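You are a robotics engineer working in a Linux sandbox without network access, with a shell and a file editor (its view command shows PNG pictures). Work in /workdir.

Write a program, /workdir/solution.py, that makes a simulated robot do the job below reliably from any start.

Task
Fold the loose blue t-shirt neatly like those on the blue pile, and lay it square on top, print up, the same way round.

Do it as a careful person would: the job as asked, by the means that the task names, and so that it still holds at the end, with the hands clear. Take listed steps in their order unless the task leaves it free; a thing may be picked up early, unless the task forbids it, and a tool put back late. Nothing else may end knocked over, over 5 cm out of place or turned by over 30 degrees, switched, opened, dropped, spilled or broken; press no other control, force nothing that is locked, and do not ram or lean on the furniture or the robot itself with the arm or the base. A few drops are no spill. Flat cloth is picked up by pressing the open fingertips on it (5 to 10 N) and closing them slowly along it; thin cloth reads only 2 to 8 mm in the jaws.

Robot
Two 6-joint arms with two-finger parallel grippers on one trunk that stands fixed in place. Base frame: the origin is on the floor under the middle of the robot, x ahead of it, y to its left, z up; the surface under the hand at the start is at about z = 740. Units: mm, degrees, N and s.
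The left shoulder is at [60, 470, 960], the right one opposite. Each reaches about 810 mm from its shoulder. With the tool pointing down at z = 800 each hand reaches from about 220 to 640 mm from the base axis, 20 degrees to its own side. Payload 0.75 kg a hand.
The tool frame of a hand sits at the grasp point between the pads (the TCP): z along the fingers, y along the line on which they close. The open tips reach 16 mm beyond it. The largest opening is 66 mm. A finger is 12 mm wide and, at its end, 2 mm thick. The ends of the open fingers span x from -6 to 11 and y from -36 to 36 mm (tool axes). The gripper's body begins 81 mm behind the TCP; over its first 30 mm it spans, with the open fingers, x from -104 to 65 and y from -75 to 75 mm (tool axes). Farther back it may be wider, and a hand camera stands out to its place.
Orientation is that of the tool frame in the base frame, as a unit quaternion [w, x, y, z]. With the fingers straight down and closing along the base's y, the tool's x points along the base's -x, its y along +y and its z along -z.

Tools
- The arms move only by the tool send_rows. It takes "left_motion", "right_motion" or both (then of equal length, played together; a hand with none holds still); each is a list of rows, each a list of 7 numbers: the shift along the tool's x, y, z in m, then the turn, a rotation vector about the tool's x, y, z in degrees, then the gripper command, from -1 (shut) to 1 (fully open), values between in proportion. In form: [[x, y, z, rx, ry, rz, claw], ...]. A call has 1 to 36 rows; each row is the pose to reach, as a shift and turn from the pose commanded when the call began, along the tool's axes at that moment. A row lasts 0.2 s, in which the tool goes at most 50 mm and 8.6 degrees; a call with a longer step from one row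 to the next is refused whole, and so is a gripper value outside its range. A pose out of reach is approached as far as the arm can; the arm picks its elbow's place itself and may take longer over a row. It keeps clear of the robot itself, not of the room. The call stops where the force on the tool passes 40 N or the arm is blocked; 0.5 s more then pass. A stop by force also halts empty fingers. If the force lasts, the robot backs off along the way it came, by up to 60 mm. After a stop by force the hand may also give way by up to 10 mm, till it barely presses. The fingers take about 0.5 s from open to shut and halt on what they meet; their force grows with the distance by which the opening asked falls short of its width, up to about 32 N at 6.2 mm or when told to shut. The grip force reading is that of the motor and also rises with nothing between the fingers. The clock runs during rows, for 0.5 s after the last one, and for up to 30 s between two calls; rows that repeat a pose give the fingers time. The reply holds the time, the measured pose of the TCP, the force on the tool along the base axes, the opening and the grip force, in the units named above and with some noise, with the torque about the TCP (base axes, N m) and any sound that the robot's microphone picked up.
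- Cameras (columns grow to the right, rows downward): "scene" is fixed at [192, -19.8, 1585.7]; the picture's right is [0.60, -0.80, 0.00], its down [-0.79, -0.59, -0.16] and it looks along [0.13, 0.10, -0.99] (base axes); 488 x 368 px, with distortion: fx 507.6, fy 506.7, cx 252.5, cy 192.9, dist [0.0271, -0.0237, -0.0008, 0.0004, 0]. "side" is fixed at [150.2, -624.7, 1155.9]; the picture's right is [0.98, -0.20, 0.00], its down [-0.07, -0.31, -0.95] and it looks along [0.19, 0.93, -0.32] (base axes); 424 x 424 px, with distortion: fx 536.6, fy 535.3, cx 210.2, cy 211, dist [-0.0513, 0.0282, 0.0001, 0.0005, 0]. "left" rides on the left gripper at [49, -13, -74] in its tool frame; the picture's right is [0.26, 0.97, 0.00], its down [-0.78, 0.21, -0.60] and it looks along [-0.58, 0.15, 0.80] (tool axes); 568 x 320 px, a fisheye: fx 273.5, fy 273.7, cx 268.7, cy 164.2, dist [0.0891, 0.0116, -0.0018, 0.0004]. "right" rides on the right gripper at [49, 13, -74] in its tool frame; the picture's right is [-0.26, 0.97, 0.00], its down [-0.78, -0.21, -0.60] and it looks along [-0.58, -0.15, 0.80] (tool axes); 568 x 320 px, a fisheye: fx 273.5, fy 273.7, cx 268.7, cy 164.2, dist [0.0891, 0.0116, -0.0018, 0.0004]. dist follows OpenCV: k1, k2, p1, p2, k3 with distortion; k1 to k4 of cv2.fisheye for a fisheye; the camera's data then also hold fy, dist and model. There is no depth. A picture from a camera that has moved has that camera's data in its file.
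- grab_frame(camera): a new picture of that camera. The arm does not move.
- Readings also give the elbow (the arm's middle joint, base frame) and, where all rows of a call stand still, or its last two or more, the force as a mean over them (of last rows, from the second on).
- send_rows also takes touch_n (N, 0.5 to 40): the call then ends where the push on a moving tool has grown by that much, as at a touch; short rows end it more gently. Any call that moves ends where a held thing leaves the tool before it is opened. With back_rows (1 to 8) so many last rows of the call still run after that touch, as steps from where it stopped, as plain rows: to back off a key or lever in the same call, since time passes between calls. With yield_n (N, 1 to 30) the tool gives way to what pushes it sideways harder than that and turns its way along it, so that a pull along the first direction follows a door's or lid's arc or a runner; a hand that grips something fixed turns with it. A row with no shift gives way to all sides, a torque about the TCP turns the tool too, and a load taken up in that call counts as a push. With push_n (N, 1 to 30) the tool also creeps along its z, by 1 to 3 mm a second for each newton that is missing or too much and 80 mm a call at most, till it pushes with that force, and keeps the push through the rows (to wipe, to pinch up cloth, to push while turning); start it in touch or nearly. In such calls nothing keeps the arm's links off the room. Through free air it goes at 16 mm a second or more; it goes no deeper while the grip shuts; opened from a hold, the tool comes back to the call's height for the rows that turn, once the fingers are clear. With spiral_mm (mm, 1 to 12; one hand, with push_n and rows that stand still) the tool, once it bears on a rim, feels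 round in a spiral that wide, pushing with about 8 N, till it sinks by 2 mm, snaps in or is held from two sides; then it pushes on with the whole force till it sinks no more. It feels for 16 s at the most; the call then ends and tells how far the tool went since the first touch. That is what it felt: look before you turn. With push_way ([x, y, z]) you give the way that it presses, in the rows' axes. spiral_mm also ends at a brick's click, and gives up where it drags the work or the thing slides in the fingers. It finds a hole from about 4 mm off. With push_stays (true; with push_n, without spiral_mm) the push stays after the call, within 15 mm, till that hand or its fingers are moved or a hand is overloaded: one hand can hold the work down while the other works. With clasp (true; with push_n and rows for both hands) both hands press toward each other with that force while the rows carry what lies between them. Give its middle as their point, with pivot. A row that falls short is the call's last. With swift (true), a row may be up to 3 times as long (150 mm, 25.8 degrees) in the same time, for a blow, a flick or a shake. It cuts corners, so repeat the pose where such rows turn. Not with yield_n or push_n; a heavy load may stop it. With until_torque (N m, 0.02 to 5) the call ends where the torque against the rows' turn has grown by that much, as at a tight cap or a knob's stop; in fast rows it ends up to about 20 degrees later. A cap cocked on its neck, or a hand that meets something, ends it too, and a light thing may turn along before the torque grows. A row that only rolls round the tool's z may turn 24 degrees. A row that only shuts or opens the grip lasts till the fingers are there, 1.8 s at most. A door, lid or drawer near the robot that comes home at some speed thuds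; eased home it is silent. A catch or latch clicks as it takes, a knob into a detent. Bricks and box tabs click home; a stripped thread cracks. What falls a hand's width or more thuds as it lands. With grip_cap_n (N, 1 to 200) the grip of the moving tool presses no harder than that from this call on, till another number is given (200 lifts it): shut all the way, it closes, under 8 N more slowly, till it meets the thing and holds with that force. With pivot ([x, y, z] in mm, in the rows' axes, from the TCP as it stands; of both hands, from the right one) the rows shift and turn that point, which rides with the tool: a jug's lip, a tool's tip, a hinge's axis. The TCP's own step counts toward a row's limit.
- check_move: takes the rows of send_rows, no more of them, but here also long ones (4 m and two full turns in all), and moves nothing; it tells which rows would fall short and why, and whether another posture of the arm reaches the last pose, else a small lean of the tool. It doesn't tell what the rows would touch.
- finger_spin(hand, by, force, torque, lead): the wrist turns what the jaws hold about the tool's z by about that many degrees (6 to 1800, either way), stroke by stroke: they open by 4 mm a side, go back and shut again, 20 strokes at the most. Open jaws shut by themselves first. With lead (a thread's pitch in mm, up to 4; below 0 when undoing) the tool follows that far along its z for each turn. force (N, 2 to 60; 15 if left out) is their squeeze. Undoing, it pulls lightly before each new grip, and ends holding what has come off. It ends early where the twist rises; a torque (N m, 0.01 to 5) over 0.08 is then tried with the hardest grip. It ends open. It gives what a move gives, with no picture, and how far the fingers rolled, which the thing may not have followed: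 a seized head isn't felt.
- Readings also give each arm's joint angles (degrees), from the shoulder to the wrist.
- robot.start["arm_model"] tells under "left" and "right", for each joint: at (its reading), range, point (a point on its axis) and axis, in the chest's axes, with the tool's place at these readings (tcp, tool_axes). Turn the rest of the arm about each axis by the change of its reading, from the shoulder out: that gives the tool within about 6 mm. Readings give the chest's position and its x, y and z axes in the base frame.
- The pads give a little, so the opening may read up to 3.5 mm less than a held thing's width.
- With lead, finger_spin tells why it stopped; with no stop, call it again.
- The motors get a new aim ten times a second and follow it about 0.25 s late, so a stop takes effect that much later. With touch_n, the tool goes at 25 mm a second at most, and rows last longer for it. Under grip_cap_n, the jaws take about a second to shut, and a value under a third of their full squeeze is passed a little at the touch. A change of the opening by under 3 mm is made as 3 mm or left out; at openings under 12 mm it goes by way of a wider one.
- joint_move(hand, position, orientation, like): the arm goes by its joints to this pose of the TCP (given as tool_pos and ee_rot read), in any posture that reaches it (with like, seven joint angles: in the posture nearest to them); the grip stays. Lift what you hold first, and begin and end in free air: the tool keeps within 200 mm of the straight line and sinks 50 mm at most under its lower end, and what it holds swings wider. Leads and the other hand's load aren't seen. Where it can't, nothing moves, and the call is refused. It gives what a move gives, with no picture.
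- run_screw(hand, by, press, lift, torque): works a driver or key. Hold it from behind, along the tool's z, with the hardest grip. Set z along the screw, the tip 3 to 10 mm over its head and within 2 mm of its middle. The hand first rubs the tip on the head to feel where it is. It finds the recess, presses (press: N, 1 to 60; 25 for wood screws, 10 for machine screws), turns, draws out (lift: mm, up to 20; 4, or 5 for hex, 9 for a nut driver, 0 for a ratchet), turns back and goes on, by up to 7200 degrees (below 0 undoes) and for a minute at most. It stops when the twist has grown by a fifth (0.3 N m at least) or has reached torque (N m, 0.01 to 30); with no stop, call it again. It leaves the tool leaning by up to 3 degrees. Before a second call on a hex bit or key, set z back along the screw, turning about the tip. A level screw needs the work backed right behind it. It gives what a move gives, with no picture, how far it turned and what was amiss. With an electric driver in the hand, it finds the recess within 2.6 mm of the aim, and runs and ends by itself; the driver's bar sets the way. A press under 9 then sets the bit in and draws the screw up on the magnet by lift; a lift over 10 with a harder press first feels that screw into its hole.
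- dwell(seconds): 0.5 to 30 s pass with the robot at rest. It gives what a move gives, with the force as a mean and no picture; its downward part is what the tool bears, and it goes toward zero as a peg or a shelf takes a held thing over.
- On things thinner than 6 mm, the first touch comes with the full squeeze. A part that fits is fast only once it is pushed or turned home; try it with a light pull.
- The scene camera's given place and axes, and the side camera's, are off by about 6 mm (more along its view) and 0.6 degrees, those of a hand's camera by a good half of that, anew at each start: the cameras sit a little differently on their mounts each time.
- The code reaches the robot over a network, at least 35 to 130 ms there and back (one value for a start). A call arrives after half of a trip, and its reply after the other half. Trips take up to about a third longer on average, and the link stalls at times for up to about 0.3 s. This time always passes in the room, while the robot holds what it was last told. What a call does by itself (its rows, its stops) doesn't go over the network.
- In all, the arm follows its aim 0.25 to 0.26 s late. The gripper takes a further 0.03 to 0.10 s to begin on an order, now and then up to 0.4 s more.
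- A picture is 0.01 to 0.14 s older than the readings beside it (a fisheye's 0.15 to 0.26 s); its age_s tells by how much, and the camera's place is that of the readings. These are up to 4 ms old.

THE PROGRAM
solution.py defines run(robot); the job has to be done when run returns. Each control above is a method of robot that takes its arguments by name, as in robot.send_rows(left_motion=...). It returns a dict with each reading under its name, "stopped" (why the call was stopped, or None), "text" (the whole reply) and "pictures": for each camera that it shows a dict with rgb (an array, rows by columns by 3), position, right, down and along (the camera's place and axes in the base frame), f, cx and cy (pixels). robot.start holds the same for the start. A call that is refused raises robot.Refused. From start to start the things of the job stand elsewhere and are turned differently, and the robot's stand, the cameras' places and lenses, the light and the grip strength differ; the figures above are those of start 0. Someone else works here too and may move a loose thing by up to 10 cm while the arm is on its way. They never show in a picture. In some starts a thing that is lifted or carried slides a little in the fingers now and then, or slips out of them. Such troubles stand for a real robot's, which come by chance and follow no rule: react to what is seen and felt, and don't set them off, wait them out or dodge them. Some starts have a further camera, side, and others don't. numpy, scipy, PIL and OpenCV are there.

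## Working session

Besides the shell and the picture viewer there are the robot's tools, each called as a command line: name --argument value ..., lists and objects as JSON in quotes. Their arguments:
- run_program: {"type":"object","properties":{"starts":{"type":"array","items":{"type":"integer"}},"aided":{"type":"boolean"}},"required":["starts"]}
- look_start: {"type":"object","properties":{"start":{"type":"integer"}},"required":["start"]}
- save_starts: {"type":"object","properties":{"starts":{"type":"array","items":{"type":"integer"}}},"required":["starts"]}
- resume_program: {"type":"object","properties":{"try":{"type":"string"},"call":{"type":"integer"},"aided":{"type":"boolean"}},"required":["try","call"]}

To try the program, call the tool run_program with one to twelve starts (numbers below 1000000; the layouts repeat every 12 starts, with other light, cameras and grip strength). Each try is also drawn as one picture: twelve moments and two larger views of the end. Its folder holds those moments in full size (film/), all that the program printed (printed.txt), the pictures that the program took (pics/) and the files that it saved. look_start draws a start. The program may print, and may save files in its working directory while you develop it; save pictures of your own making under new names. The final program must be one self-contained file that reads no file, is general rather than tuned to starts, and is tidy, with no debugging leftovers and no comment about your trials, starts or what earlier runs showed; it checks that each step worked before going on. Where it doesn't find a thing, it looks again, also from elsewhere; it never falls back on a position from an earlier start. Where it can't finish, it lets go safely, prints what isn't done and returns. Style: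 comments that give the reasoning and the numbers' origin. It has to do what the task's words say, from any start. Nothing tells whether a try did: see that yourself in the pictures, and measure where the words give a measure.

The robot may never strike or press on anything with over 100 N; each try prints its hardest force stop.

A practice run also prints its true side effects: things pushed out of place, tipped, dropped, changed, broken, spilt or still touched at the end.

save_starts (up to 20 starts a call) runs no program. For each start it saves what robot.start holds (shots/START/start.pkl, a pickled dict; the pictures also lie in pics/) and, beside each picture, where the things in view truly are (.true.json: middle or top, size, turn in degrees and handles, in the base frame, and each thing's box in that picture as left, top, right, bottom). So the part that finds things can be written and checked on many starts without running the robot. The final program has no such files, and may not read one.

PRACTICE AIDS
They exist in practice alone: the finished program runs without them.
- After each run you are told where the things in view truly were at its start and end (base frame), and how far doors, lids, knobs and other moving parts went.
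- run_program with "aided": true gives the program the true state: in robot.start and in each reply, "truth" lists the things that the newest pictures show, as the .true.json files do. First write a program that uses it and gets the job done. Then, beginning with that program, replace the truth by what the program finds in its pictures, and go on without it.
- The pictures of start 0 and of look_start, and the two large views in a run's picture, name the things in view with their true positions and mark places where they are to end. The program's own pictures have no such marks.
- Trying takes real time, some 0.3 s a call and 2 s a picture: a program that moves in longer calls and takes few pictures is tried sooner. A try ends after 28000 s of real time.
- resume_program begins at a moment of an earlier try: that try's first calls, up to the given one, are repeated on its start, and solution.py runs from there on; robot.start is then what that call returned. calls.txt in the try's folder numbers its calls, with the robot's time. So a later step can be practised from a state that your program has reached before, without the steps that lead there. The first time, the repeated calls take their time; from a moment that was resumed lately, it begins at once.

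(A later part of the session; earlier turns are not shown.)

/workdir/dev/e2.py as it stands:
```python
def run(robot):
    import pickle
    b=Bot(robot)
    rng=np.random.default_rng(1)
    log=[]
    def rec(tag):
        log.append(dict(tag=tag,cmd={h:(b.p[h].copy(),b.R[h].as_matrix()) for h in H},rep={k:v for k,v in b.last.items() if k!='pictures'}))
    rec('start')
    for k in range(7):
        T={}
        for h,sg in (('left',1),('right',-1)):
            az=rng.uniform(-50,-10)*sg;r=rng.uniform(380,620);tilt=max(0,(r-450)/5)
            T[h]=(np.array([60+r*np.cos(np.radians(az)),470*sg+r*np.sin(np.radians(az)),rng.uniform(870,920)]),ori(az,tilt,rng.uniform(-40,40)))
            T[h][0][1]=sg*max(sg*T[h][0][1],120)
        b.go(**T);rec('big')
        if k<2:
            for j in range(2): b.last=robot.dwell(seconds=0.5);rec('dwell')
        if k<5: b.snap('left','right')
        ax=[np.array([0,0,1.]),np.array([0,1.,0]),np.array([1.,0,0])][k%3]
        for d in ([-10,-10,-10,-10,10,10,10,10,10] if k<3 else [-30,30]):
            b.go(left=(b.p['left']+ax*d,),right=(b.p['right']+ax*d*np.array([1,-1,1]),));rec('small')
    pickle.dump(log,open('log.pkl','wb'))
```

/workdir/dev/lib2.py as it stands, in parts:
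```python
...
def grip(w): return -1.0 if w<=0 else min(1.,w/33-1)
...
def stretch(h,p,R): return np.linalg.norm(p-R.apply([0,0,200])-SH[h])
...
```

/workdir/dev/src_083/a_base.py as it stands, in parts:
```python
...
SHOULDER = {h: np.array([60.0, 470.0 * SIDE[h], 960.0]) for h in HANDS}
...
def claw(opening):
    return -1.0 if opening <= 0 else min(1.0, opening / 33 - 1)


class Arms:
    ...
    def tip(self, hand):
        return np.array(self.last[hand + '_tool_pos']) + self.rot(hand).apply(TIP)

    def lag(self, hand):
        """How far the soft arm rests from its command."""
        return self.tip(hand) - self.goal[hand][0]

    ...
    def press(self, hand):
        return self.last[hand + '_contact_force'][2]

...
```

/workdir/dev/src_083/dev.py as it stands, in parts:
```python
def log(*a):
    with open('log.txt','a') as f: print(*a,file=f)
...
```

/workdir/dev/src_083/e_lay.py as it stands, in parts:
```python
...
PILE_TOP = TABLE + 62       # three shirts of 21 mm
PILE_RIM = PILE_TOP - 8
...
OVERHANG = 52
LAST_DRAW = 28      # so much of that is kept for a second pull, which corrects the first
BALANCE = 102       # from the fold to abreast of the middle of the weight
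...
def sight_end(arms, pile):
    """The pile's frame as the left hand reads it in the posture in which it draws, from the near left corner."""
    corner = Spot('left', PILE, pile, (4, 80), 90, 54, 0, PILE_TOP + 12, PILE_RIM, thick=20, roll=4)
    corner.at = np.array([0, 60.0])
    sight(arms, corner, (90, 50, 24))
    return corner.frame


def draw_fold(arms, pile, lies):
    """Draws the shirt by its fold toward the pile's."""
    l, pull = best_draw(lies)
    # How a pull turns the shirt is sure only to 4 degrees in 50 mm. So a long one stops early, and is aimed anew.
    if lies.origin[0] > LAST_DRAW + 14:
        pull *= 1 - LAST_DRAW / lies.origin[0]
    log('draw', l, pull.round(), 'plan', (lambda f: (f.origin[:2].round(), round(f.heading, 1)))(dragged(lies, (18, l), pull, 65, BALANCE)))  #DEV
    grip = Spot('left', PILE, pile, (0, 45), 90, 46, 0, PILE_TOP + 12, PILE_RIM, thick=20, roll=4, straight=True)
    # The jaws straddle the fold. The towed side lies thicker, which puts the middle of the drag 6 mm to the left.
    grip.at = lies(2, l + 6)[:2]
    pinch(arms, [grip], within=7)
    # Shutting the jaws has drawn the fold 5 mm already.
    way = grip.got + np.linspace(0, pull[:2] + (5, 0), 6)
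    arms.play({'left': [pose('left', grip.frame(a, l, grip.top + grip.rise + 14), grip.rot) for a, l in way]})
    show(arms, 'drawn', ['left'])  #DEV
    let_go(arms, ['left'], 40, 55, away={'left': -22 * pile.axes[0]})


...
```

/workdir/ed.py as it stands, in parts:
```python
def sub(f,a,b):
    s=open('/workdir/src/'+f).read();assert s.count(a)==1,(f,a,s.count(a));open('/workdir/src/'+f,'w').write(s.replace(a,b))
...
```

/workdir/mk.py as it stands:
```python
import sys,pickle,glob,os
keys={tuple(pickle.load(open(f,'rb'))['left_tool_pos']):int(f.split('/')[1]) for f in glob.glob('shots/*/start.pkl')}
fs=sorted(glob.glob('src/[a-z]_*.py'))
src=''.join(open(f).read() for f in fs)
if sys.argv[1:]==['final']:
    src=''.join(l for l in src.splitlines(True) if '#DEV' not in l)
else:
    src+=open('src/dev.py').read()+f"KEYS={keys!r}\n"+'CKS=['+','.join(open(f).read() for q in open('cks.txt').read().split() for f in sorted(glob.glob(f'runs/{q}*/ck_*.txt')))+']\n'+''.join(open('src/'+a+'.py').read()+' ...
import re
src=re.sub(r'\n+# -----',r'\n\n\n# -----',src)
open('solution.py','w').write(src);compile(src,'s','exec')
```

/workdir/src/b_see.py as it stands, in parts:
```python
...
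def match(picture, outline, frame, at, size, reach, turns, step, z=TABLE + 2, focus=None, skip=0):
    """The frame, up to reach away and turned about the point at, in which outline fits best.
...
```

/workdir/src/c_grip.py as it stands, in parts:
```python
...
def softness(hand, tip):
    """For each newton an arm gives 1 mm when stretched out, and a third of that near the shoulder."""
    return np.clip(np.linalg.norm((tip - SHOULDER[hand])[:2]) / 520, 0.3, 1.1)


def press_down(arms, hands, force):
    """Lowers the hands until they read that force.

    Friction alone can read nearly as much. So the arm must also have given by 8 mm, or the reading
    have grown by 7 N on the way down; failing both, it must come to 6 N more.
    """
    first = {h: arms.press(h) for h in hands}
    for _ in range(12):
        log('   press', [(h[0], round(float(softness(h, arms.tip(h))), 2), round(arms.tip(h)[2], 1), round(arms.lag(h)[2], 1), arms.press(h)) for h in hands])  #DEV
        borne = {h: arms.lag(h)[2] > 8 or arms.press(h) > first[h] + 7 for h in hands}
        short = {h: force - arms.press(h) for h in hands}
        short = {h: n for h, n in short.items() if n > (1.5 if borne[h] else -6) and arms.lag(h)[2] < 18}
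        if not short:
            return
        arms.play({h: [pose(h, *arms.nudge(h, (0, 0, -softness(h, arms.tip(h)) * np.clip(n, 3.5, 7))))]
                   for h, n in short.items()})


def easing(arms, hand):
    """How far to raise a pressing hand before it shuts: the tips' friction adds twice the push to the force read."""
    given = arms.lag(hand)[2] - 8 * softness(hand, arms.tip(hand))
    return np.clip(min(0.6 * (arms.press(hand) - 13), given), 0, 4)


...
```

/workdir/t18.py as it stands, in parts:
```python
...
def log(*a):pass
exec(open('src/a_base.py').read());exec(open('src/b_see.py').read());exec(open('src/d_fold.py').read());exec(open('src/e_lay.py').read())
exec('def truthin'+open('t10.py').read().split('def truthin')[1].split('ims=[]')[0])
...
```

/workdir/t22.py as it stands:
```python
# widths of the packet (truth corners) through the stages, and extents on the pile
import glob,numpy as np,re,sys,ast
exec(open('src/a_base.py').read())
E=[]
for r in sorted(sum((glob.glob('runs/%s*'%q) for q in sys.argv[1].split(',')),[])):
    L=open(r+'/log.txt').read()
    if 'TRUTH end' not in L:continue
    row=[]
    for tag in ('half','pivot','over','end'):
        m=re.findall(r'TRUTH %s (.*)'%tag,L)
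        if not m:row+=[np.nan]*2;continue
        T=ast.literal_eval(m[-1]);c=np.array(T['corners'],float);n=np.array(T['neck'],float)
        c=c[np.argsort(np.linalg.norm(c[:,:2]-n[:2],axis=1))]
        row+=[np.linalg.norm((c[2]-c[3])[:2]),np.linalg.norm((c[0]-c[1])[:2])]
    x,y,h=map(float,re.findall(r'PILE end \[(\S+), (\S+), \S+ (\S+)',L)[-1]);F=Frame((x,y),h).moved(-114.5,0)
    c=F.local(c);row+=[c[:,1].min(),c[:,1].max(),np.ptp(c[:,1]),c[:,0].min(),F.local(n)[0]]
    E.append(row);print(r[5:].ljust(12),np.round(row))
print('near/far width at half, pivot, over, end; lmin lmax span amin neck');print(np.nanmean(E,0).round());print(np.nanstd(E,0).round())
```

View /workdir/runs/084_start125/film.png

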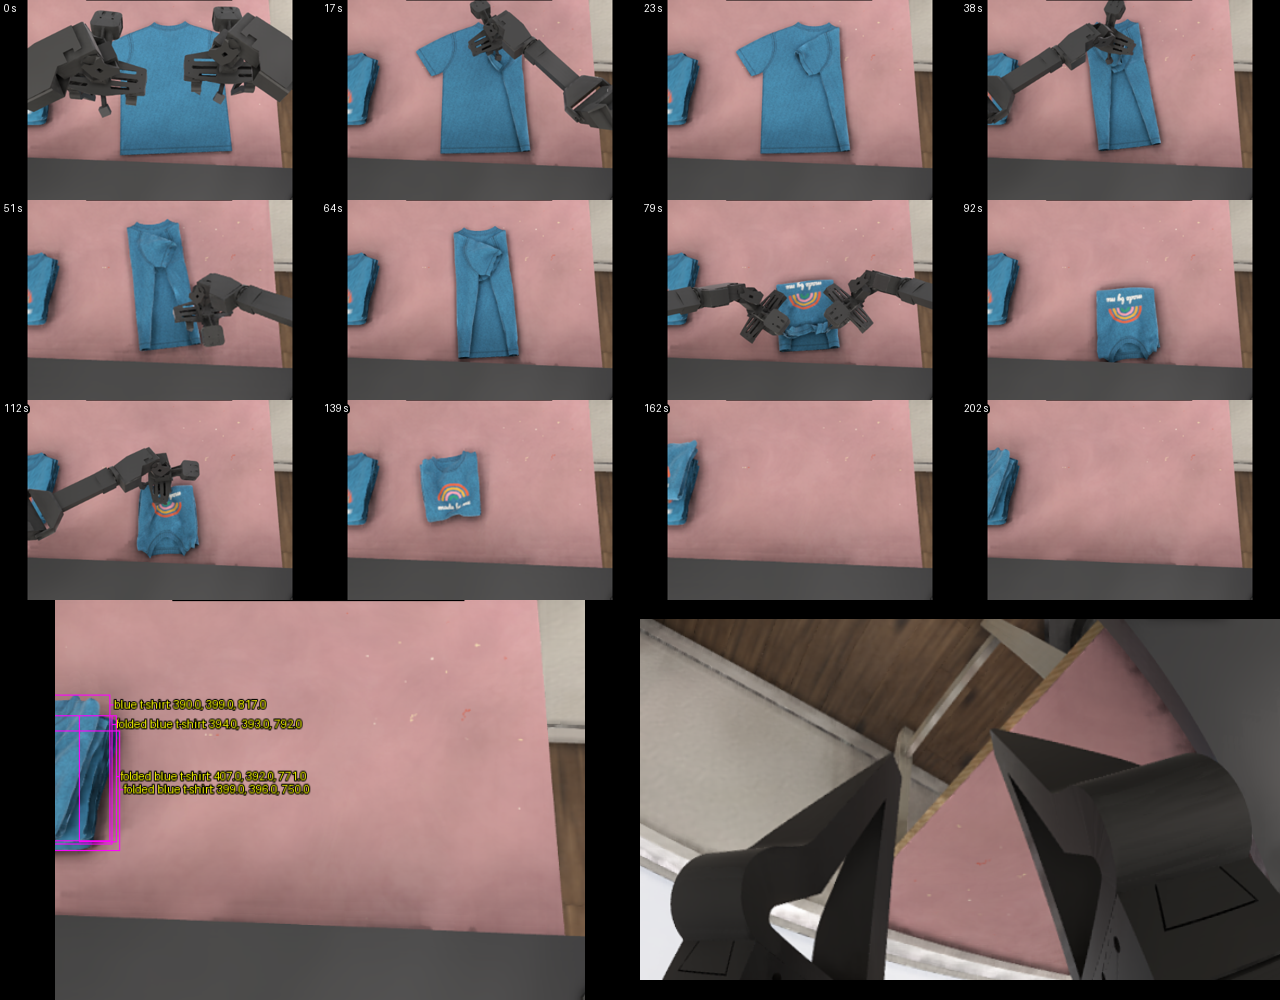

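```bash
cd /workdir && cat > src/x9.py <<'E'
def run(robot):
    def snap():
        for c in ('left','side'):
            try: robot.grab_frame(camera=c)
            except Exception as e: pass
    snap()
    for i in range(7):
        r=robot.send_rows(left_motion=[[0,0,0.001,0,0,0,claw(46)]])
        log(i,r['left_tool_pos'],r['left_contact_force'],r['left_gripper_width'],r['stopped'])
        snap()
        if r['stopped']:break
E
python mk.py x9
```

```text
(no output)
```

resume_program --try "084_start125" --call 125 --aided true

```text
start 125: the program ran to its end; ended at 193 s after 23 calls; force stops 0; side effects: print tee is still touched; picture: runs/085_start125/film.png
truly, at the start (base frame, mm): blue t-shirt middle [446.0, -66.0, 742.0], its own corners (two of the hem, then the upper outer ends) [[228.0, -250.0, 742.0], [202.0, 82.0, 742.0], [540.0, 195.0, 743.0], [580.0, -308.0, 743.0]], the middle of its top edge [648.0, -50.0, 742.0], 100% lying open; folded blue t-shirt middle [394.0, 393.0, 792.0], turned -90.0 degrees; folded blue t-shirt middle [407.0, 392.0, 771.0], turned -89.0 degrees
truly, at the end (base frame, mm): blue t-shirt middle [410.0, 389.0, 815.0], its own corners (two of the hem, then the upper outer ends) [[496.0, 464.0, 807.0], [497.0, 313.0, 806.0], [420.0, 389.0, 807.0], [437.0, 361.0, 822.0]], the middle of its top edge [516.0, 397.0, 798.0], 26% lying open; folded blue t-shirt middle [395.0, 393.0, 792.0], turned -90.0 degrees; folded blue t-shirt middle [407.0, 392.0, 771.0], turned -89.0 degrees; folded blue t-shirt middle [399.0, 396.0, 750.0], turned -92.0 degrees
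```

```bash
cd /workdir && cat runs/085_start125/log.txt && ls runs/085_start125/pics | head -40
```

```text
0 [304.3, 396.0, 822.3] [0.9, 0.6, 8.9] 46.1 None
1 [304.5, 395.5, 821.7] [1.4, -0.9, 11.1] 46.1 None
2 [305.0, 395.5, 820.1] [0.4, -0.1, 10.6] 46.2 None
3 [305.2, 395.4, 820.1] [0.2, -1.0, 9.6] 46.2 None
4 [305.4, 395.2, 819.6] [-2.0, -0.1, 14.1] 46.1 None
5 [305.9, 395.0, 819.6] [-0.2, -1.5, 13.0] 46.2 None
6 [307.0, 395.0, 819.4] [-0.9, -0.1, 15.5] 46.2 None
152_left.json
152_left.png
153_side.json
153_side.png
155_left.json
155_left.png
156_side.json
156_side.png
158_left.json
158_left.png
159_side.json
159_side.png
161_left.json
161_left.png
162_side.json
162_side.png
165_left.json
165_left.png
166_side.json
166_side.png
168_left.json
168_left.png
169_side.json
169_side.png
171_left.json
171_left.png
172_side.json
172_side.png
174_left.json
174_left.png
175_side.json
175_side.png
```

```bash
cd /workdir && python - <<'E'
import cv2,glob,numpy as np
L=sorted(glob.glob('runs/085_start125/pics/*_left.png'));S=sorted(glob.glob('runs/085_start125/pics/*_side.png'))
a=np.hstack([cv2.imread(L[0]),cv2.imread(L[-1])])
b=np.hstack([cv2.resize(cv2.imread(f)[130:290,20:304],(568,320),interpolation=cv2.INTER_CUBIC) for f in (S[0],S[-1])])
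cv2.imwrite('m.png',np.vstack([a,b]))
E
```

```text
(no output)
```

View /workdir/m.png

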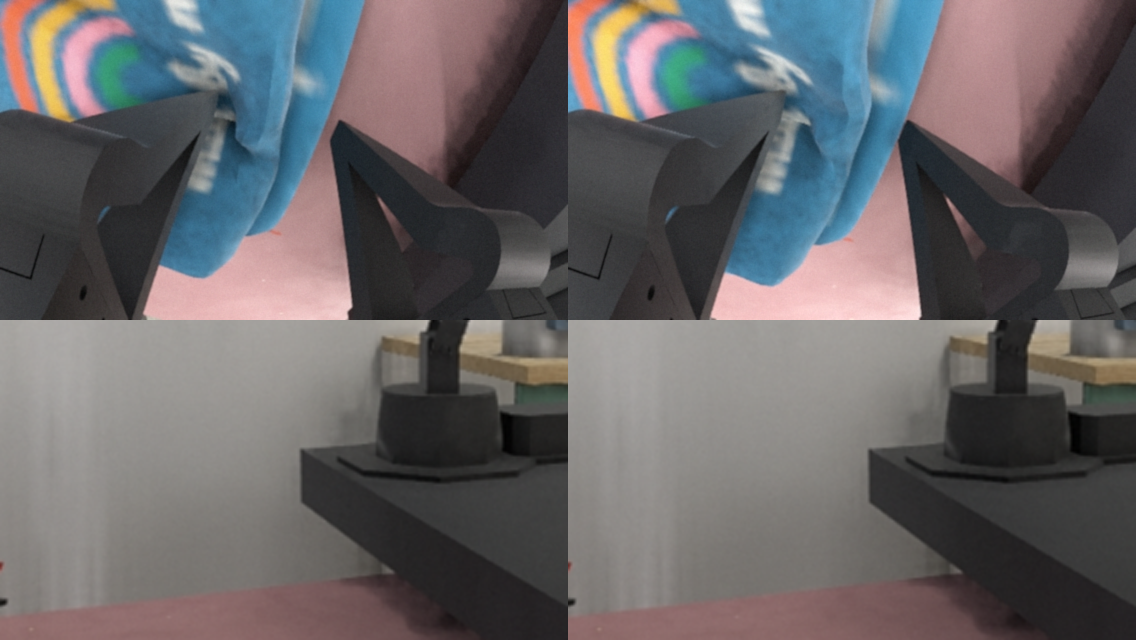

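```bash
cd /workdir && python - <<'E'
import glob,re
n=0;draws=0
for f in sorted(glob.glob('runs/0[678]*/log.txt')):
    L=open(f).read().split('\n')
    n+=1;d=sum(l.startswith('draw ') for l in L);draws+=d
    stage=''
    for i,l in enumerate(L):
        m=re.match(r'MARK (\w+)',l)
        if m:stage=m[1]
        if l.startswith('STOPPED'):
            print(f[5:-8],stage,re.findall(r'at (\d+) N',l),'|',L[i-1][:70],'|',L[i-2][:90],'|',L[i+1][:20])
print(n,draws)
E
```

```text
063_start15 over ['43'] |   look left [ 4. -1.] 0 0.96 lag [ 2. -1.  3.] tilt 0.0 az 90.0 rise 0 |   look left [ 4. -7.] 0 0.96 lag [ 1. -3. -1.] tilt 0.0 az 90.0 rise 0 | 
063_start60 over [] |   miss left [-2.  1.] | down t 173.9 | l [325. 440. 795.] e[ 5. -4. 11.] F[-10.   1.  35.] w50.8 | STOP in shut
066_start17 drawn ['40', '40'] | MISS ['right'] | shut t 76.0 | l [614.  70. 733.] e[ -2. -15.  13.] F[ 2. -3.  8.] w3.1 | r [ 603. -103.  7 | TROUBLE corners a mo
066_start22 first ['40'] |   miss right [-0.  1.] |   look right [-1. -1.] 0 1.0 lag [ 1.  3. 13.] tilt 4.0 az -28.0 rise -3 | STOP in shut
068_start34 round ['40', '40'] |   miss left [ 1. -0.] | down t 142.4 | l [432. 186. 730.] e[ 4. -2. 13.] F[-6.  5. 20.] w66.1 | STOP in shut
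072_start34 round ['40', '40'] |   miss left [ 1. -1.] | down t 148.1 | l [435. 181. 730.] e[ 4. -1. 13.] F[-3.  4. 19.] w66.1 | STOP in shut
072_start34 round ['40', '40'] |   miss left [2. 0.] | down t 155.0 | l [430. 187. 732.] e[ 3. -1. 11.] F[-5.  3. 16.] w66.1 | STOP in shut
072_start34 round ['40', '40'] |   miss left [ 1. -1.] | down t 161.1 | l [425. 195. 733.] e[0. 1. 9.] F[-5.  3. 17.] w66.1 | STOP in shut
072_start34 round ['40', '40'] |   miss left [0. 2.] | down t 167.9 | l [418. 203. 732.] e[ 0. -1. 11.] F[-8.  6. 18.] w66.1 | STOP in shut
073_start34  ['40', '40'] |   miss left [5. 0.] |   look left [4. 0.] 8 0.97 lag [ 3. -3. 11.] tilt 0.0 az 28.0 rise -3 | STOP in shut
073_start40 over ['40'] |   miss left [-4.  2.] | down t 158.6 | l [270. 452. 795.] e[ 7. -4.  7.] F[-10.   2.  30.] w54.0 | STOP in shut
073_start40 over ['40', '40'] |   look left [-8.  2.] 0 0.96 lag [-2. -2. -0.] tilt 0.0 az 90.0 rise - | STOP in shut | TROUBLE draw a move 
075_start56  ['40', '40'] |   miss right [5. 2.] |   look right [4. 0.] -2 1.0 lag [ 1.  3. 10.] tilt 0.0 az -28.0 rise -4 | STOP in shut
075_start56 round ['40', '40'] |   miss left [ 2. -1.] | down t 145.6 | l [432. 149. 731.] e[ 1. -2. 11.] F[-6.  4. 18.] w66.0 | STOP in shut
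078_start124 laid ['46', '46'] |   miss left [-2.  1.] | down t 180.6 | l [249. 493. 798.] e[ 4. -3.  4.] F[-7.  0. 23.] w45.0 | STOP in shut
084_start122 laid ['40', '40'] |   miss left [-0.  2.] | down t 188.7 | l [318. 541. 795.] e[ 6. -1.  6.] F[-2.  1. 16.] w47.3 | STOP in shut
084_start125 laid ['40', '40'] |    press [('l', 0.49, np.float64(807.7), np.float64(4.1), 7.5)] |    press [('l', 0.49, np.float64(810.0), np.float64(2.9), 4.8)] | TROUBLE a move was s
93 96
```

```bash
cd /workdir && python - <<'E'
from ed import *
sub('c_grip.py','''    """For each newton an arm gives 1 mm when stretched out, and a third of that near the shoulder."""
    return np.clip(np.linalg.norm((tip - SHOULDER[hand])[:2]) / 520, 0.3, 1.1)''',
'''    """How many millimetres the arm gives for each newton. That grows with the square of its stretch."""
    return np.clip(np.linalg.norm((tip - SHOULDER[hand])[:2]) / 530, 0.48, 1.05) ** 2''')
sub('c_grip.py','''    for _ in range(12):
        log('   press\'''','''    for _ in range(14):
        log('   press\'''')
sub('c_grip.py','''    given = arms.lag(hand)[2] - 8 * softness(hand, arms.tip(hand))
    return np.clip(min(0.6 * (arms.press(hand) - 13), given), 0, 4)''',
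'''    soft = softness(hand, arms.tip(hand))
    return np.clip(min(min(soft, 0.6) * (arms.press(hand) - 13), arms.lag(hand)[2] - 8 * soft), 0, 4)''')
sub('e_lay.py','LAST_DRAW = 28 ','LAST_DRAW = 34 ')
sub('e_lay.py','LAST_DRAW + 14:','LAST_DRAW + 8:')
sub('e_lay.py',"90, 54, 0, PILE_TOP + 12, PILE_RIM, thick=20, roll=4)","90, 54, 0, PILE_TOP + 5, PILE_RIM, thick=27, roll=4)")
sub('e_lay.py',"90, 46, 0, PILE_TOP + 12, PILE_RIM, thick=20, roll=4, straight=True)","90, 44, 0, PILE_TOP + 5, PILE_RIM, thick=27, roll=4, straight=True)")
sub('e_lay.py','''    grip.at = lies(2, l + 6)[:2]
''','''    grip.at = lies(3, l + 6)[:2]
    # The outer finger is to stand 12 mm within the pile's round edge, on which it would snag.
    grip.at[0] += np.clip(12 + grip.opening / 2 - grip.at[0], 0, 9)
''')
E
grep -n "def sight_end" -A26 src/e_lay.py; python mk.py x3
```

```text
206:def sight_end(arms, pile):
207-    """The pile's frame as the left hand reads it in the posture in which it draws, from the near left corner."""
208-    corner = Spot('left', PILE, pile, (4, 80), 90, 54, 0, PILE_TOP + 5, PILE_RIM, thick=27, roll=4)
209-    corner.at = np.array([0, 60.0])
210-    sight(arms, corner, (90, 50, 24))
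211-    return corner.frame
212-
213-
214-def draw_fold(arms, pile, lies):
215-    """Draws the shirt by its fold toward the pile's."""
216-    l, pull = best_draw(lies)
217-    # How a pull turns the shirt is sure only to 4 degrees in 50 mm. So a long one stops early, and is aimed anew.
218-    if lies.origin[0] > LAST_DRAW + 8:
219-        pull *= 1 - LAST_DRAW / lies.origin[0]
220-    log('draw', l, pull.round(), 'plan', (lambda f: (f.origin[:2].round(), round(f.heading, 1)))(dragged(lies, (18, l), pull, 65, BALANCE)))  #DEV
221-    grip = Spot('left', PILE, pile, (0, 45), 90, 44, 0, PILE_TOP + 5, PILE_RIM, thick=27, roll=4, straight=True)
222-    # The jaws straddle the fold. The towed side lies thicker, which puts the middle of the drag 6 mm to the left.
223-    grip.at = lies(3, l + 6)[:2]
224-    # The outer finger is to stand 12 mm within the pile's round edge, on which it would snag.
225-    grip.at[0] += np.clip(12 + grip.opening / 2 - grip.at[0], 0, 9)
226-    pinch(arms, [grip], within=7)
227-    # Shutting the jaws has drawn the fold 5 mm already.
228-    way = grip.got + np.linspace(0, pull[:2] + (5, 0), 6)
229-    arms.play({'left': [pose('left', grip.frame(a, l, grip.top + grip.rise + 14), grip.rot) for a, l in way]})
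230-    show(arms, 'drawn', ['left'])  #DEV
231-    let_go(arms, ['left'], 40, 55, away={'left': -22 * pile.axes[0]})
232-
```

run_program --starts '[67,68,69,70,71,73,74,75,76,77,78,84]' --aided true

```text
start 67: the program ran to its end; ended at 207 s after 144 calls; force stops 0; side effects: none; picture: runs/086_start67/film.png
truly, at the start (base frame, mm): blue t-shirt middle [430.0, 40.0, 742.0], its own corners (two of the hem, then the upper outer ends) [[189.0, -111.0, 742.0], [210.0, 221.0, 742.0], [561.0, 285.0, 743.0], [528.0, -219.0, 743.0]], the middle of its top edge [633.0, 28.0, 742.0], 100% lying open; folded blue t-shirt middle [377.0, 409.0, 792.0], turned -80.0 degrees; folded blue t-shirt middle [389.0, 415.0, 771.0], turned -79.0 degrees; folded blue t-shirt middle [382.0, 419.0, 750.0], turned -82.0 degrees
truly, at the end (base frame, mm): blue t-shirt middle [375.0, 408.0, 816.0], its own corners (two of the hem, then the upper outer ends) [[452.0, 496.0, 809.0], [485.0, 352.0, 807.0], [410.0, 444.0, 812.0], [397.0, 386.0, 807.0]], the middle of its top edge [476.0, 421.0, 810.0], 26% lying open; folded blue t-shirt middle [377.0, 409.0, 792.0], turned -80.0 degrees; folded blue t-shirt middle [389.0, 415.0, 771.0], turned -79.0 degrees; folded blue t-shirt middle [382.0, 419.0, 750.0], turned -82.0 degrees

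start 68: the program ran to its end; ended at 194 s after 131 calls; force stops 0; side effects: none; picture: runs/086_start68/film.png
truly, at the start (base frame, mm): blue t-shirt middle [428.0, -39.0, 742.0], its own corners (two of the hem, then the upper outer ends) [[205.0, -217.0, 742.0], [188.0, 115.0, 742.0], [530.0, 219.0, 743.0], [556.0, -285.0, 743.0]], the middle of its top edge [631.0, -28.0, 742.0], 100% lying open; folded blue t-shirt middle [408.0, 385.0, 792.0], turned -69.0 degrees; folded blue t-shirt middle [419.0, 384.0, 771.0], turned -67.0 degrees; folded blue t-shirt middle [412.0, 388.0, 750.0], turned -70.0 degrees
truly, at the end (base frame, mm): blue t-shirt middle [408.0, 386.0, 816.0], its own corners (two of the hem, then the upper outer ends) [[453.0, 490.0, 807.0], [520.0, 354.0, 808.0], [458.0, 415.0, 808.0], [457.0, 381.0, 811.0]], the middle of its top edge [509.0, 426.0, 806.0], 28% lying open; folded blue t-shirt middle [408.0, 384.0, 792.0], turned -68.0 degrees; folded blue t-shirt middle [419.0, 384.0, 771.0], turned -67.0 degrees; folded blue t-shirt middle [411.0, 388.0, 750.0], turned -70.0 degrees

start 69: the program ran to its end; ended at 219 s after 144 calls; force stops 0; side effects: none; picture: runs/086_start69/film.png
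truly, at the start (base frame, mm): blue t-shirt middle [451.0, 53.0, 742.0], its own corners (two of the hem, then the upper outer ends) [[223.0, -119.0, 742.0], [216.0, 214.0, 742.0], [560.0, 308.0, 743.0], [572.0, -197.0, 742.0]], the middle of its top edge [654.0, 57.0, 742.0], 100% lying open; folded blue t-shirt middle [388.0, 442.0, 792.0], turned -79.0 degrees; folded blue t-shirt middle [400.0, 447.0, 771.0], turned -77.0 degrees; folded blue t-shirt middle [393.0, 452.0, 750.0], turned -80.0 degrees
truly, at the end (base frame, mm): blue t-shirt middle [387.0, 436.0, 815.0], its own corners (two of the hem, then the upper outer ends) [[471.0, 514.0, 809.0], [498.0, 363.0, 802.0], [406.0, 496.0, 826.0], [383.0, 430.0, 807.0]], the middle of its top edge [493.0, 465.0, 809.0], 27% lying open; folded blue t-shirt middle [388.0, 442.0, 792.0], turned -78.0 degrees; folded blue t-shirt middle [400.0, 447.0, 771.0], turned -77.0 degrees; folded blue t-shirt middle [393.0, 452.0, 750.0], turned -80.0 degrees

start 70: the program ran to its end; ended at 225 s after 147 calls; force stops 0; side effects: none; picture: runs/086_start70/film.png
truly, at the start (base frame, mm): blue t-shirt middle [460.0, 68.0, 742.0], its own corners (two of the hem, then the upper outer ends) [[231.0, -102.0, 742.0], [226.0, 231.0, 742.0], [569.0, 321.0, 742.0], [579.0, -183.0, 743.0]], the middle of its top edge [663.0, 71.0, 742.0], 100% lying open; folded blue t-shirt middle [371.0, 412.0, 792.0], turned -70.0 degrees; folded blue t-shirt middle [382.0, 411.0, 771.0], turned -68.0 degrees; folded blue t-shirt middle [374.0, 416.0, 750.0], turned -71.0 degrees
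truly, at the end (base frame, mm): blue t-shirt middle [357.0, 411.0, 816.0], its own corners (two of the hem, then the upper outer ends) [[430.0, 500.0, 808.0], [469.0, 377.0, 808.0], [366.0, 438.0, 811.0], [384.0, 409.0, 807.0]], the middle of its top edge [455.0, 448.0, 809.0], 27% lying open; folded blue t-shirt middle [372.0, 411.0, 792.0], turned -69.0 degrees; folded blue t-shirt middle [382.0, 411.0, 771.0], turned -68.0 degrees; folded blue t-shirt middle [374.0, 416.0, 750.0], turned -71.0 degrees

start 71: the program ran to its end; ended at 200 s after 141 calls; force stops 0; side effects: none; picture: runs/086_start71/film.png
truly, at the start (base frame, mm): blue t-shirt middle [437.0, 20.0, 742.0], its own corners (two of the hem, then the upper outer ends) [[199.0, -137.0, 742.0], [213.0, 196.0, 742.0], [563.0, 267.0, 743.0], [541.0, -237.0, 743.0]], the middle of its top edge [640.0, 11.0, 742.0], 100% lying open; folded blue t-shirt middle [344.0, 496.0, 792.0], turned -64.0 degrees; folded blue t-shirt middle [354.0, 495.0, 771.0], turned -63.0 degrees
truly, at the end (base frame, mm): blue t-shirt middle [332.0, 490.0, 814.0], its own corners (two of the hem, then the upper outer ends) [[381.0, 596.0, 808.0], [447.0, 468.0, 808.0], [364.0, 530.0, 814.0], [371.0, 500.0, 807.0]], the middle of its top edge [432.0, 534.0, 807.0], 28% lying open; folded blue t-shirt middle [345.0, 496.0, 792.0], turned -64.0 degrees; folded blue t-shirt middle [354.0, 495.0, 771.0], turned -63.0 degrees; folded blue t-shirt middle [347.0, 498.0, 750.0], turned -66.0 degrees

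start 73: the program ran to its end; ended at 202 s after 151 calls; force stops 0; side effects: none; picture: runs/086_start73/film.png
truly, at the start (base frame, mm): blue t-shirt middle [432.0, 64.0, 742.0], its own corners (two of the hem, then the upper outer ends) [[191.0, -89.0, 742.0], [211.0, 244.0, 742.0], [562.0, 309.0, 743.0], [532.0, -195.0, 743.0]], the middle of its top edge [635.0, 52.0, 742.0], 100% lying open; folded blue t-shirt middle [372.0, 536.0, 792.0], turned -116.0 degrees; folded blue t-shirt middle [379.0, 533.0, 771.0], turned -115.0 degrees; folded blue t-shirt middle [376.0, 541.0, 750.0], turned -117.0 degrees
truly, at the end (base frame, mm): blue t-shirt middle [368.0, 542.0, 816.0], its own corners (two of the hem, then the upper outer ends) [[479.0, 573.0, 809.0], [417.0, 436.0, 808.0], [409.0, 547.0, 815.0], [395.0, 523.0, 807.0]], the middle of its top edge [468.0, 490.0, 804.0], 28% lying open; folded blue t-shirt middle [373.0, 536.0, 792.0], turned -116.0 degrees; folded blue t-shirt middle [379.0, 533.0, 771.0], turned -115.0 degrees; folded blue t-shirt middle [376.0, 541.0, 750.0], turned -117.0 degrees

start 74: the program ran to its end; ended at 269 s after 204 calls; force stops 0; side effects: none; picture: runs/086_start74/film.png
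truly, at the start (base frame, mm): blue t-shirt middle [458.0, 92.0, 742.0], its own corners (two of the hem, then the upper outer ends) [[243.0, -95.0, 742.0], [212.0, 236.0, 742.0], [549.0, 354.0, 743.0], [596.0, -148.0, 743.0]], the middle of its top edge [660.0, 111.0, 742.0], 100% lying open
truly, at the end (base frame, mm): blue t-shirt middle [396.0, 508.0, 814.0], its own corners (two of the hem, then the upper outer ends) [[499.0, 537.0, 808.0], [450.0, 410.0, 809.0], [437.0, 510.0, 818.0], [427.0, 499.0, 807.0]], the middle of its top edge [493.0, 451.0, 804.0], 29% lying open; folded blue t-shirt middle [399.0, 500.0, 792.0], turned -115.0 degrees; folded blue t-shirt middle [405.0, 496.0, 771.0], turned -113.0 degrees; folded blue t-shirt middle [401.0, 505.0, 750.0], turned -116.0 degrees

start 75: the program ran to its end; ended at 234 s after 150 calls; force stops 0; side effects: none; picture: runs/086_start75/film.png
truly, at the start (base frame, mm): blue t-shirt middle [438.0, 28.0, 742.0], its own corners (two of the hem, then the upper outer ends) [[197.0, -123.0, 742.0], [218.0, 209.0, 742.0], [569.0, 273.0, 743.0], [537.0, -231.0, 743.0]], the middle of its top edge [641.0, 16.0, 742.0], 100% lying open; folded blue t-shirt middle [375.0, 505.0, 792.0], turned -114.0 degrees; folded blue t-shirt middle [382.0, 501.0, 771.0], turned -113.0 degrees
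truly, at the end (base frame, mm): blue t-shirt middle [373.0, 504.0, 815.0], its own corners (two of the hem, then the upper outer ends) [[476.0, 509.0, 817.0], [440.0, 398.0, 807.0], [427.0, 522.0, 813.0], [399.0, 486.0, 807.0]], the middle of its top edge [462.0, 451.0, 810.0], 26% lying open; folded blue t-shirt middle [376.0, 505.0, 792.0], turned -114.0 degrees; folded blue t-shirt middle [382.0, 501.0, 771.0], turned -113.0 degrees; folded blue t-shirt middle [379.0, 510.0, 750.0], turned -116.0 degrees

start 76: the program ran to its end; ended at 203 s after 147 calls; force stops 0; side effects: none; picture: runs/086_start76/film.png
truly, at the start (base frame, mm): blue t-shirt middle [451.0, 41.0, 742.0], its own corners (two of the hem, then the upper outer ends) [[212.0, -115.0, 742.0], [228.0, 218.0, 742.0], [578.0, 287.0, 743.0], [554.0, -217.0, 743.0]], the middle of its top edge [654.0, 31.0, 742.0], 100% lying open; folded blue t-shirt middle [338.0, 469.0, 792.0], turned -106.0 degrees; folded blue t-shirt middle [347.0, 460.0, 771.0], turned -105.0 degrees; folded blue t-shirt middle [342.0, 469.0, 750.0], turned -108.0 degrees
truly, at the end (base frame, mm): blue t-shirt middle [328.0, 472.0, 815.0], its own corners (two of the hem, then the upper outer ends) [[431.0, 517.0, 808.0], [404.0, 365.0, 809.0], [356.0, 498.0, 813.0], [345.0, 476.0, 807.0]], the middle of its top edge [437.0, 452.0, 810.0], 29% lying open; folded blue t-shirt middle [339.0, 467.0, 792.0], turned -106.0 degrees; folded blue t-shirt middle [347.0, 460.0, 771.0], turned -105.0 degrees; folded blue t-shirt middle [342.0, 469.0, 750.0], turned -108.0 degrees

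start 77: the program ran to its end; ended at 192 s after 137 calls; force stops 0; side effects: none; picture: runs/086_start77/film.png
truly, at the start (base frame, mm): blue t-shirt middle [446.0, -66.0, 742.0], its own corners (two of the hem, then the upper outer ends) [[228.0, -250.0, 742.0], [202.0, 82.0, 742.0], [541.0, 194.0, 743.0], [580.0, -308.0, 743.0]], the middle of its top edge [648.0, -50.0, 742.0], 100% lying open; folded blue t-shirt middle [395.0, 393.0, 792.0], turned -90.0 degrees; folded blue t-shirt middle [407.0, 392.0, 771.0], turned -89.0 degrees; folded blue t-shirt middle [399.0, 396.0, 750.0], turned -92.0 degrees
truly, at the end (base frame, mm): blue t-shirt middle [382.0, 396.0, 815.0], its own corners (two of the hem, then the upper outer ends) [[475.0, 468.0, 809.0], [470.0, 324.0, 807.0], [399.0, 406.0, 807.0], [420.0, 374.0, 817.0]], the middle of its top edge [492.0, 403.0, 807.0], 28% lying open; folded blue t-shirt middle [395.0, 393.0, 792.0], turned -90.0 degrees; folded blue t-shirt middle [408.0, 392.0, 771.0], turned -89.0 degrees; folded blue t-shirt middle [399.0, 395.0, 750.0], turned -92.0 degrees

start 78: the program ran to its end; ended at 220 s after 137 calls; force stops 0; side effects: none; picture: runs/086_start78/film.png
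truly, at the start (base frame, mm): blue t-shirt middle [444.0, -66.0, 742.0], its own corners (two of the hem, then the upper outer ends) [[216.0, -238.0, 742.0], [209.0, 95.0, 742.0], [553.0, 189.0, 743.0], [565.0, -316.0, 743.0]], the middle of its top edge [647.0, -62.0, 742.0], 100% lying open; folded blue t-shirt middle [398.0, 495.0, 792.0], turned -70.0 degrees; folded blue t-shirt middle [409.0, 496.0, 771.0], turned -69.0 degrees; folded blue t-shirt middle [402.0, 501.0, 750.0], turned -72.0 degrees
truly, at the end (base frame, mm): blue t-shirt middle [391.0, 492.0, 815.0], its own corners (two of the hem, then the upper outer ends) [[454.0, 589.0, 809.0], [510.0, 456.0, 808.0], [412.0, 540.0, 808.0], [434.0, 462.0, 814.0]], the middle of its top edge [489.0, 534.0, 810.0], 27% lying open; folded blue t-shirt middle [398.0, 495.0, 792.0], turned -70.0 degrees; folded blue t-shirt middle [409.0, 495.0, 771.0], turned -69.0 degrees; folded blue t-shirt middle [402.0, 501.0, 750.0], turned -72.0 degrees

start 84: the program ran to its end; ended at 193 s after 139 calls; force stops 0; side effects: none; picture: runs/086_start84/film.png
truly, at the start (base frame, mm): blue t-shirt middle [457.0, -1.0, 742.0], its own corners (two of the hem, then the upper outer ends) [[304.0, -242.0, 742.0], [180.0, 67.0, 742.0], [469.0, 276.0, 743.0], [657.0, -192.0, 743.0]], the middle of its top edge [645.0, 75.0, 742.0], 100% lying open; folded blue t-shirt middle [363.0, 419.0, 792.0], turned -88.0 degrees; folded blue t-shirt middle [376.0, 420.0, 771.0], turned -87.0 degrees; folded blue t-shirt middle [369.0, 423.0, 750.0], turned -90.0 degrees
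truly, at the end (base frame, mm): blue t-shirt middle [351.0, 424.0, 816.0], its own corners (two of the hem, then the upper outer ends) [[449.0, 486.0, 809.0], [436.0, 334.0, 811.0], [377.0, 447.0, 818.0], [349.0, 446.0, 808.0]], the middle of its top edge [459.0, 426.0, 805.0], 27% lying open; folded blue t-shirt middle [363.0, 419.0, 792.0], turned -88.0 degrees; folded blue t-shirt middle [376.0, 420.0, 771.0], turned -87.0 degrees; folded blue t-shirt middle [369.0, 423.0, 750.0], turned -90.0 degrees
```

```bash
cd /workdir; python t21.py 086 | grep -v "^      l.*P(3"; python t22.py 086 2>/dev/null; grep -n -E "STOP|MISS|TROUBLE|SHORT|REBASE" runs/086*/log.txt | cut -c1-220; cat runs/086*/printed.txt | head; python e2.py 086 4 1 >/dev/null; grep -h -B1 "^down" runs/086*/log.txt | grep press | awk '{print $4,$7}' | tr -d '),]' | sort -n | awk '{printf "%s:%s ",$1,$2}'
```

```text
086_start67  T(68 8|257 -2) M(54 1|-8) 
      l10 pull -34. 0. P(0 -2|-1) M(-4 -6|-2) T(15 1|211 8) drag [0. 0. 0.] corners l [-83.  85. -86. 102.] top 843
086_start68  T(56 -1|238 5) M(33 -7|11) 
      l-15 pull -34. 6. P(0 1|0) M(-4 -5|-3) T(21 2|202 0) drag [ 0. -1.  1.] corners l [ -88.   91. -111.  112.] top 853
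086_start69  T(68 -22|248 -5) M(63 -24|16) 
      l40 pull -30. 12. P(0 0|-1) M(2 -10|-15) T(17 -13|206 -26) drag [0. 0. 1.] corners l [ -98.   71. -123.   71.] top 840
086_start70  T(67 -1|250 15) M(54 0|3) 
      l5 pull -31. 6. P(0 3|1) M(-8 4|-2) T(7 6|202 2) drag [ 1. -1.  1.] corners l [-79.  91. -96.  99.] top 848
086_start71  T(70 -5|253 4) M(61 -11|1) 
      l5 pull -29. 6. P(0 -3|0) M(-10 -7|0) T(1 -2|195 4) drag [1. 0. 0.] corners l [-91.  86. -99. 107.] top 842
086_start73  T(63 11|257 1) M(49 3|0) 
      l-5 pull -34. 0. P(0 2|0) M(-4 -2|-2) T(9 1|206 4) drag [1. 0. 0.] corners l [-81.  84. -90.  98.] top 843
086_start74  T(59 10|254 11) M(52 5|13) 
      l-20 pull -34. -6. P(0 -2|0) M(3 1|3) T(7 2|207 4) drag [1. 0. 0.] corners l [-90.  93. -99. 106.] top 838
086_start75  T(66 -3|257 8) M(50 -4|3) 
      l-5 pull -35. 6. P(0 -2|-1) M(-2 -7|-4) T(14 -5|213 7) drag [1. 0. 0.] corners l [-88.  79. -86.  99.] top 846
086_start76  T(68 -7|252 0) M(66 -2|-6) 
      l20 pull -36. 6. P(0 2|1) M(-5 -7|0) T(2 -10|196 2) drag [ 1. -2.  0.] corners l [-100.   80. -104.  108.] top 840
086_start77  T(69 -6|254 -7) M(59 -7|-9) 
      l25 pull -33. 6. P(0 1|0) M(-4 -3|-1) T(10 -4|196 0) drag [0. 0. 0.] corners l [ -94.   87. -102.  101.] top 845
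086_start78  T(77 7|264 3) M(61 9|0) 
      l-10 pull -31. -6. P(0 1|0) M(-4 1|-2) T(12 -3|206 -4) drag [0. 0. 0.] corners l [-87.  81. -99.  92.] top 846
086_start84  T(65 17|250 6) M(52 7|-3) 
      l-5 pull -33. 0. P(0 3|0) M(-6 2|2) T(7 8|200 -1) drag [0. 0. 0.] corners l [-74.  90. -97.  94.] top 846
[ 1.010e+01 -1.500e+00  2.035e+02 -2.000e-01] [5.6 5.8 5.6 8.4]
086_start67  [178. 193.  nan  nan 173. 191. 168. 189. -86. 102. 188.   9. 214.]
086_start68  [ 188.  199.   nan   nan  184.  221.  181.  223. -111.  112.  223.   13.
  224.]
086_start69  [ 176.  176.   nan   nan  170.  188.  168.  195. -123.   71.  195.   13.
  222.]
086_start70  [178. 170.  nan  nan 176. 184. 171. 196. -96.  99. 196.   0. 205.]
086_start71  [185. 194.  nan  nan 185. 211. 178. 206. -99. 107. 206.  -4. 209.]
086_start73  [175. 195.  nan  nan 172. 179. 165. 188. -90.  98. 187.   9. 220.]
086_start74  [188. 208.  nan  nan 189. 199. 183. 205. -99. 106. 205.   7. 220.]
086_start75  [177. 197.  nan  nan 171. 182. 167. 186. -88.  99. 187.   8. 215.]
086_start76  [ 189.  193.   nan   nan  186.  199.  180.  214. -104.  108.  212.   -5.
  213.]
086_start77  [ 186.  186.   nan   nan  188.  186.  182.  203. -102.  101.  203.    0.
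  212.]
086_start78  [178. 178.  nan  nan 171. 180. 168. 192. -99.  92. 192.  12. 213.]
086_start84  [176. 177.  nan  nan 172. 190. 164. 191. -97.  94. 191.   6. 211.]
near/far width at half, pivot, over, end; lmin lmax span amin neck
[ 181.  189.   nan   nan  178.  192.  173.  199. -100.   99.  199.    6.
  215.]
[ 5. 11. nan nan  7. 12.  7. 11. 10. 10. 11.  6.  5.]
runs/086_start67/log.txt:101:REBASE right [-5.  6. -8.] 1.3077801636146966
runs/086_start74/log.txt:89:MISS ['right']
runs/086_start74/log.txt:97:TROUBLE fold_in_half the shirt was moved
runs/086_start74/log.txt:126:MISS ['left']
runs/086_start74/log.txt:146:REBASE left [-6. -2. -9.] 1.6184257736703442
runs/086_start75/log.txt:70:TROUBLE a place to grip is out of reach
runs/086_start76/log.txt:53:REBASE right [ 3.  6. -8.] 1.2549983920194072
np.float64(739.2: np.float64(739.6: np.float64(739.6: np.float64(739.7: np.float64(739.9: np.float64(739.9: np.float64(739.9: np.float64(739.9: np.float64(739.9: np.float64(740.1: np.float64(740.1: np.float64(740.2: np.float64(740.4: np.float64(740.4: np.float64(740.8: np.float64(740.8: np.float64(740.8: np.float64(740.8: np.float64(740.8: np.float64(740.8: np.float64(740.9: np.float64(741.1: np.float64(741.2: np.float64(741.2: np.float64(741.2: np.float64(741.2: np.float64(741.3: np.float64(741.4: np.float64(741.4: np.float64(741.5: np.float64(741.6: np.float64(741.6: np.float64(741.7: np.float64(741.8: np.float64(741.9: np.float64(741.9: np.float64(741.9: np.float64(742.0: np.float64(742.1: np.float64(742.2:('r' np.float64(742.2:('r' np.float64(742.4: np.float64(742.5: np.float64(742.5:('r' np.float64(742.6: np.float64(742.6: np.float64(742.7: np.float64(742.8: np.float64(742.8: np.float64(742.9: np.float64(742.9: np.float64(742.9: np.float64(743.0:('r' np.float64(743.2: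 np.float64(743.3: np.float64(743.3: np.float64(743.4: np.float64(743.7: np.float64(743.8: np.float64(743.9: np.float64(743.9: np.float64(743.9: np.float64(744.3: np.float64(744.3: np.float64(744.4: np.float64(744.4: np.float64(744.4:('r' np.float64(744.7:('r' np.float64(744.9: np.float64(744.9: np.float64(745.1: np.float64(745.2: np.float64(745.3: np.float64(746.0:('r' np.float64(746.3: np.float64(746.3: np.float64(746.5: np.float64(746.7:('r' np.float64(746.7:('r' np.float64(748.3:('r' np.float64(748.5: np.float64(749.1: np.float64(749.9: np.float64(750.3:('r' np.float64(750.5: np.float64(750.8: np.float64(750.8:('r' np.float64(750.8:('r' np.float64(752.1:('r' np.float64(752.2: np.float64(800.9: np.float64(801.1: np.float64(801.2: np.float64(801.2: np.float64(801.4: np.float64(801.7: np.float64(802.3: np.float64(802.5: np.float64(803.2: np.float64(803.4: np.float64(803.6: np.float64(803.7: np.float64(803.9: np.float64(804.0: np.float64(804.0: np.float64(804.0: np.float64(804.8: np.float64(804.9: np.float64(805.3: np.float64(805.3: np.float64(805.3: np.float64(805.6: np.float64(807.0: 
```

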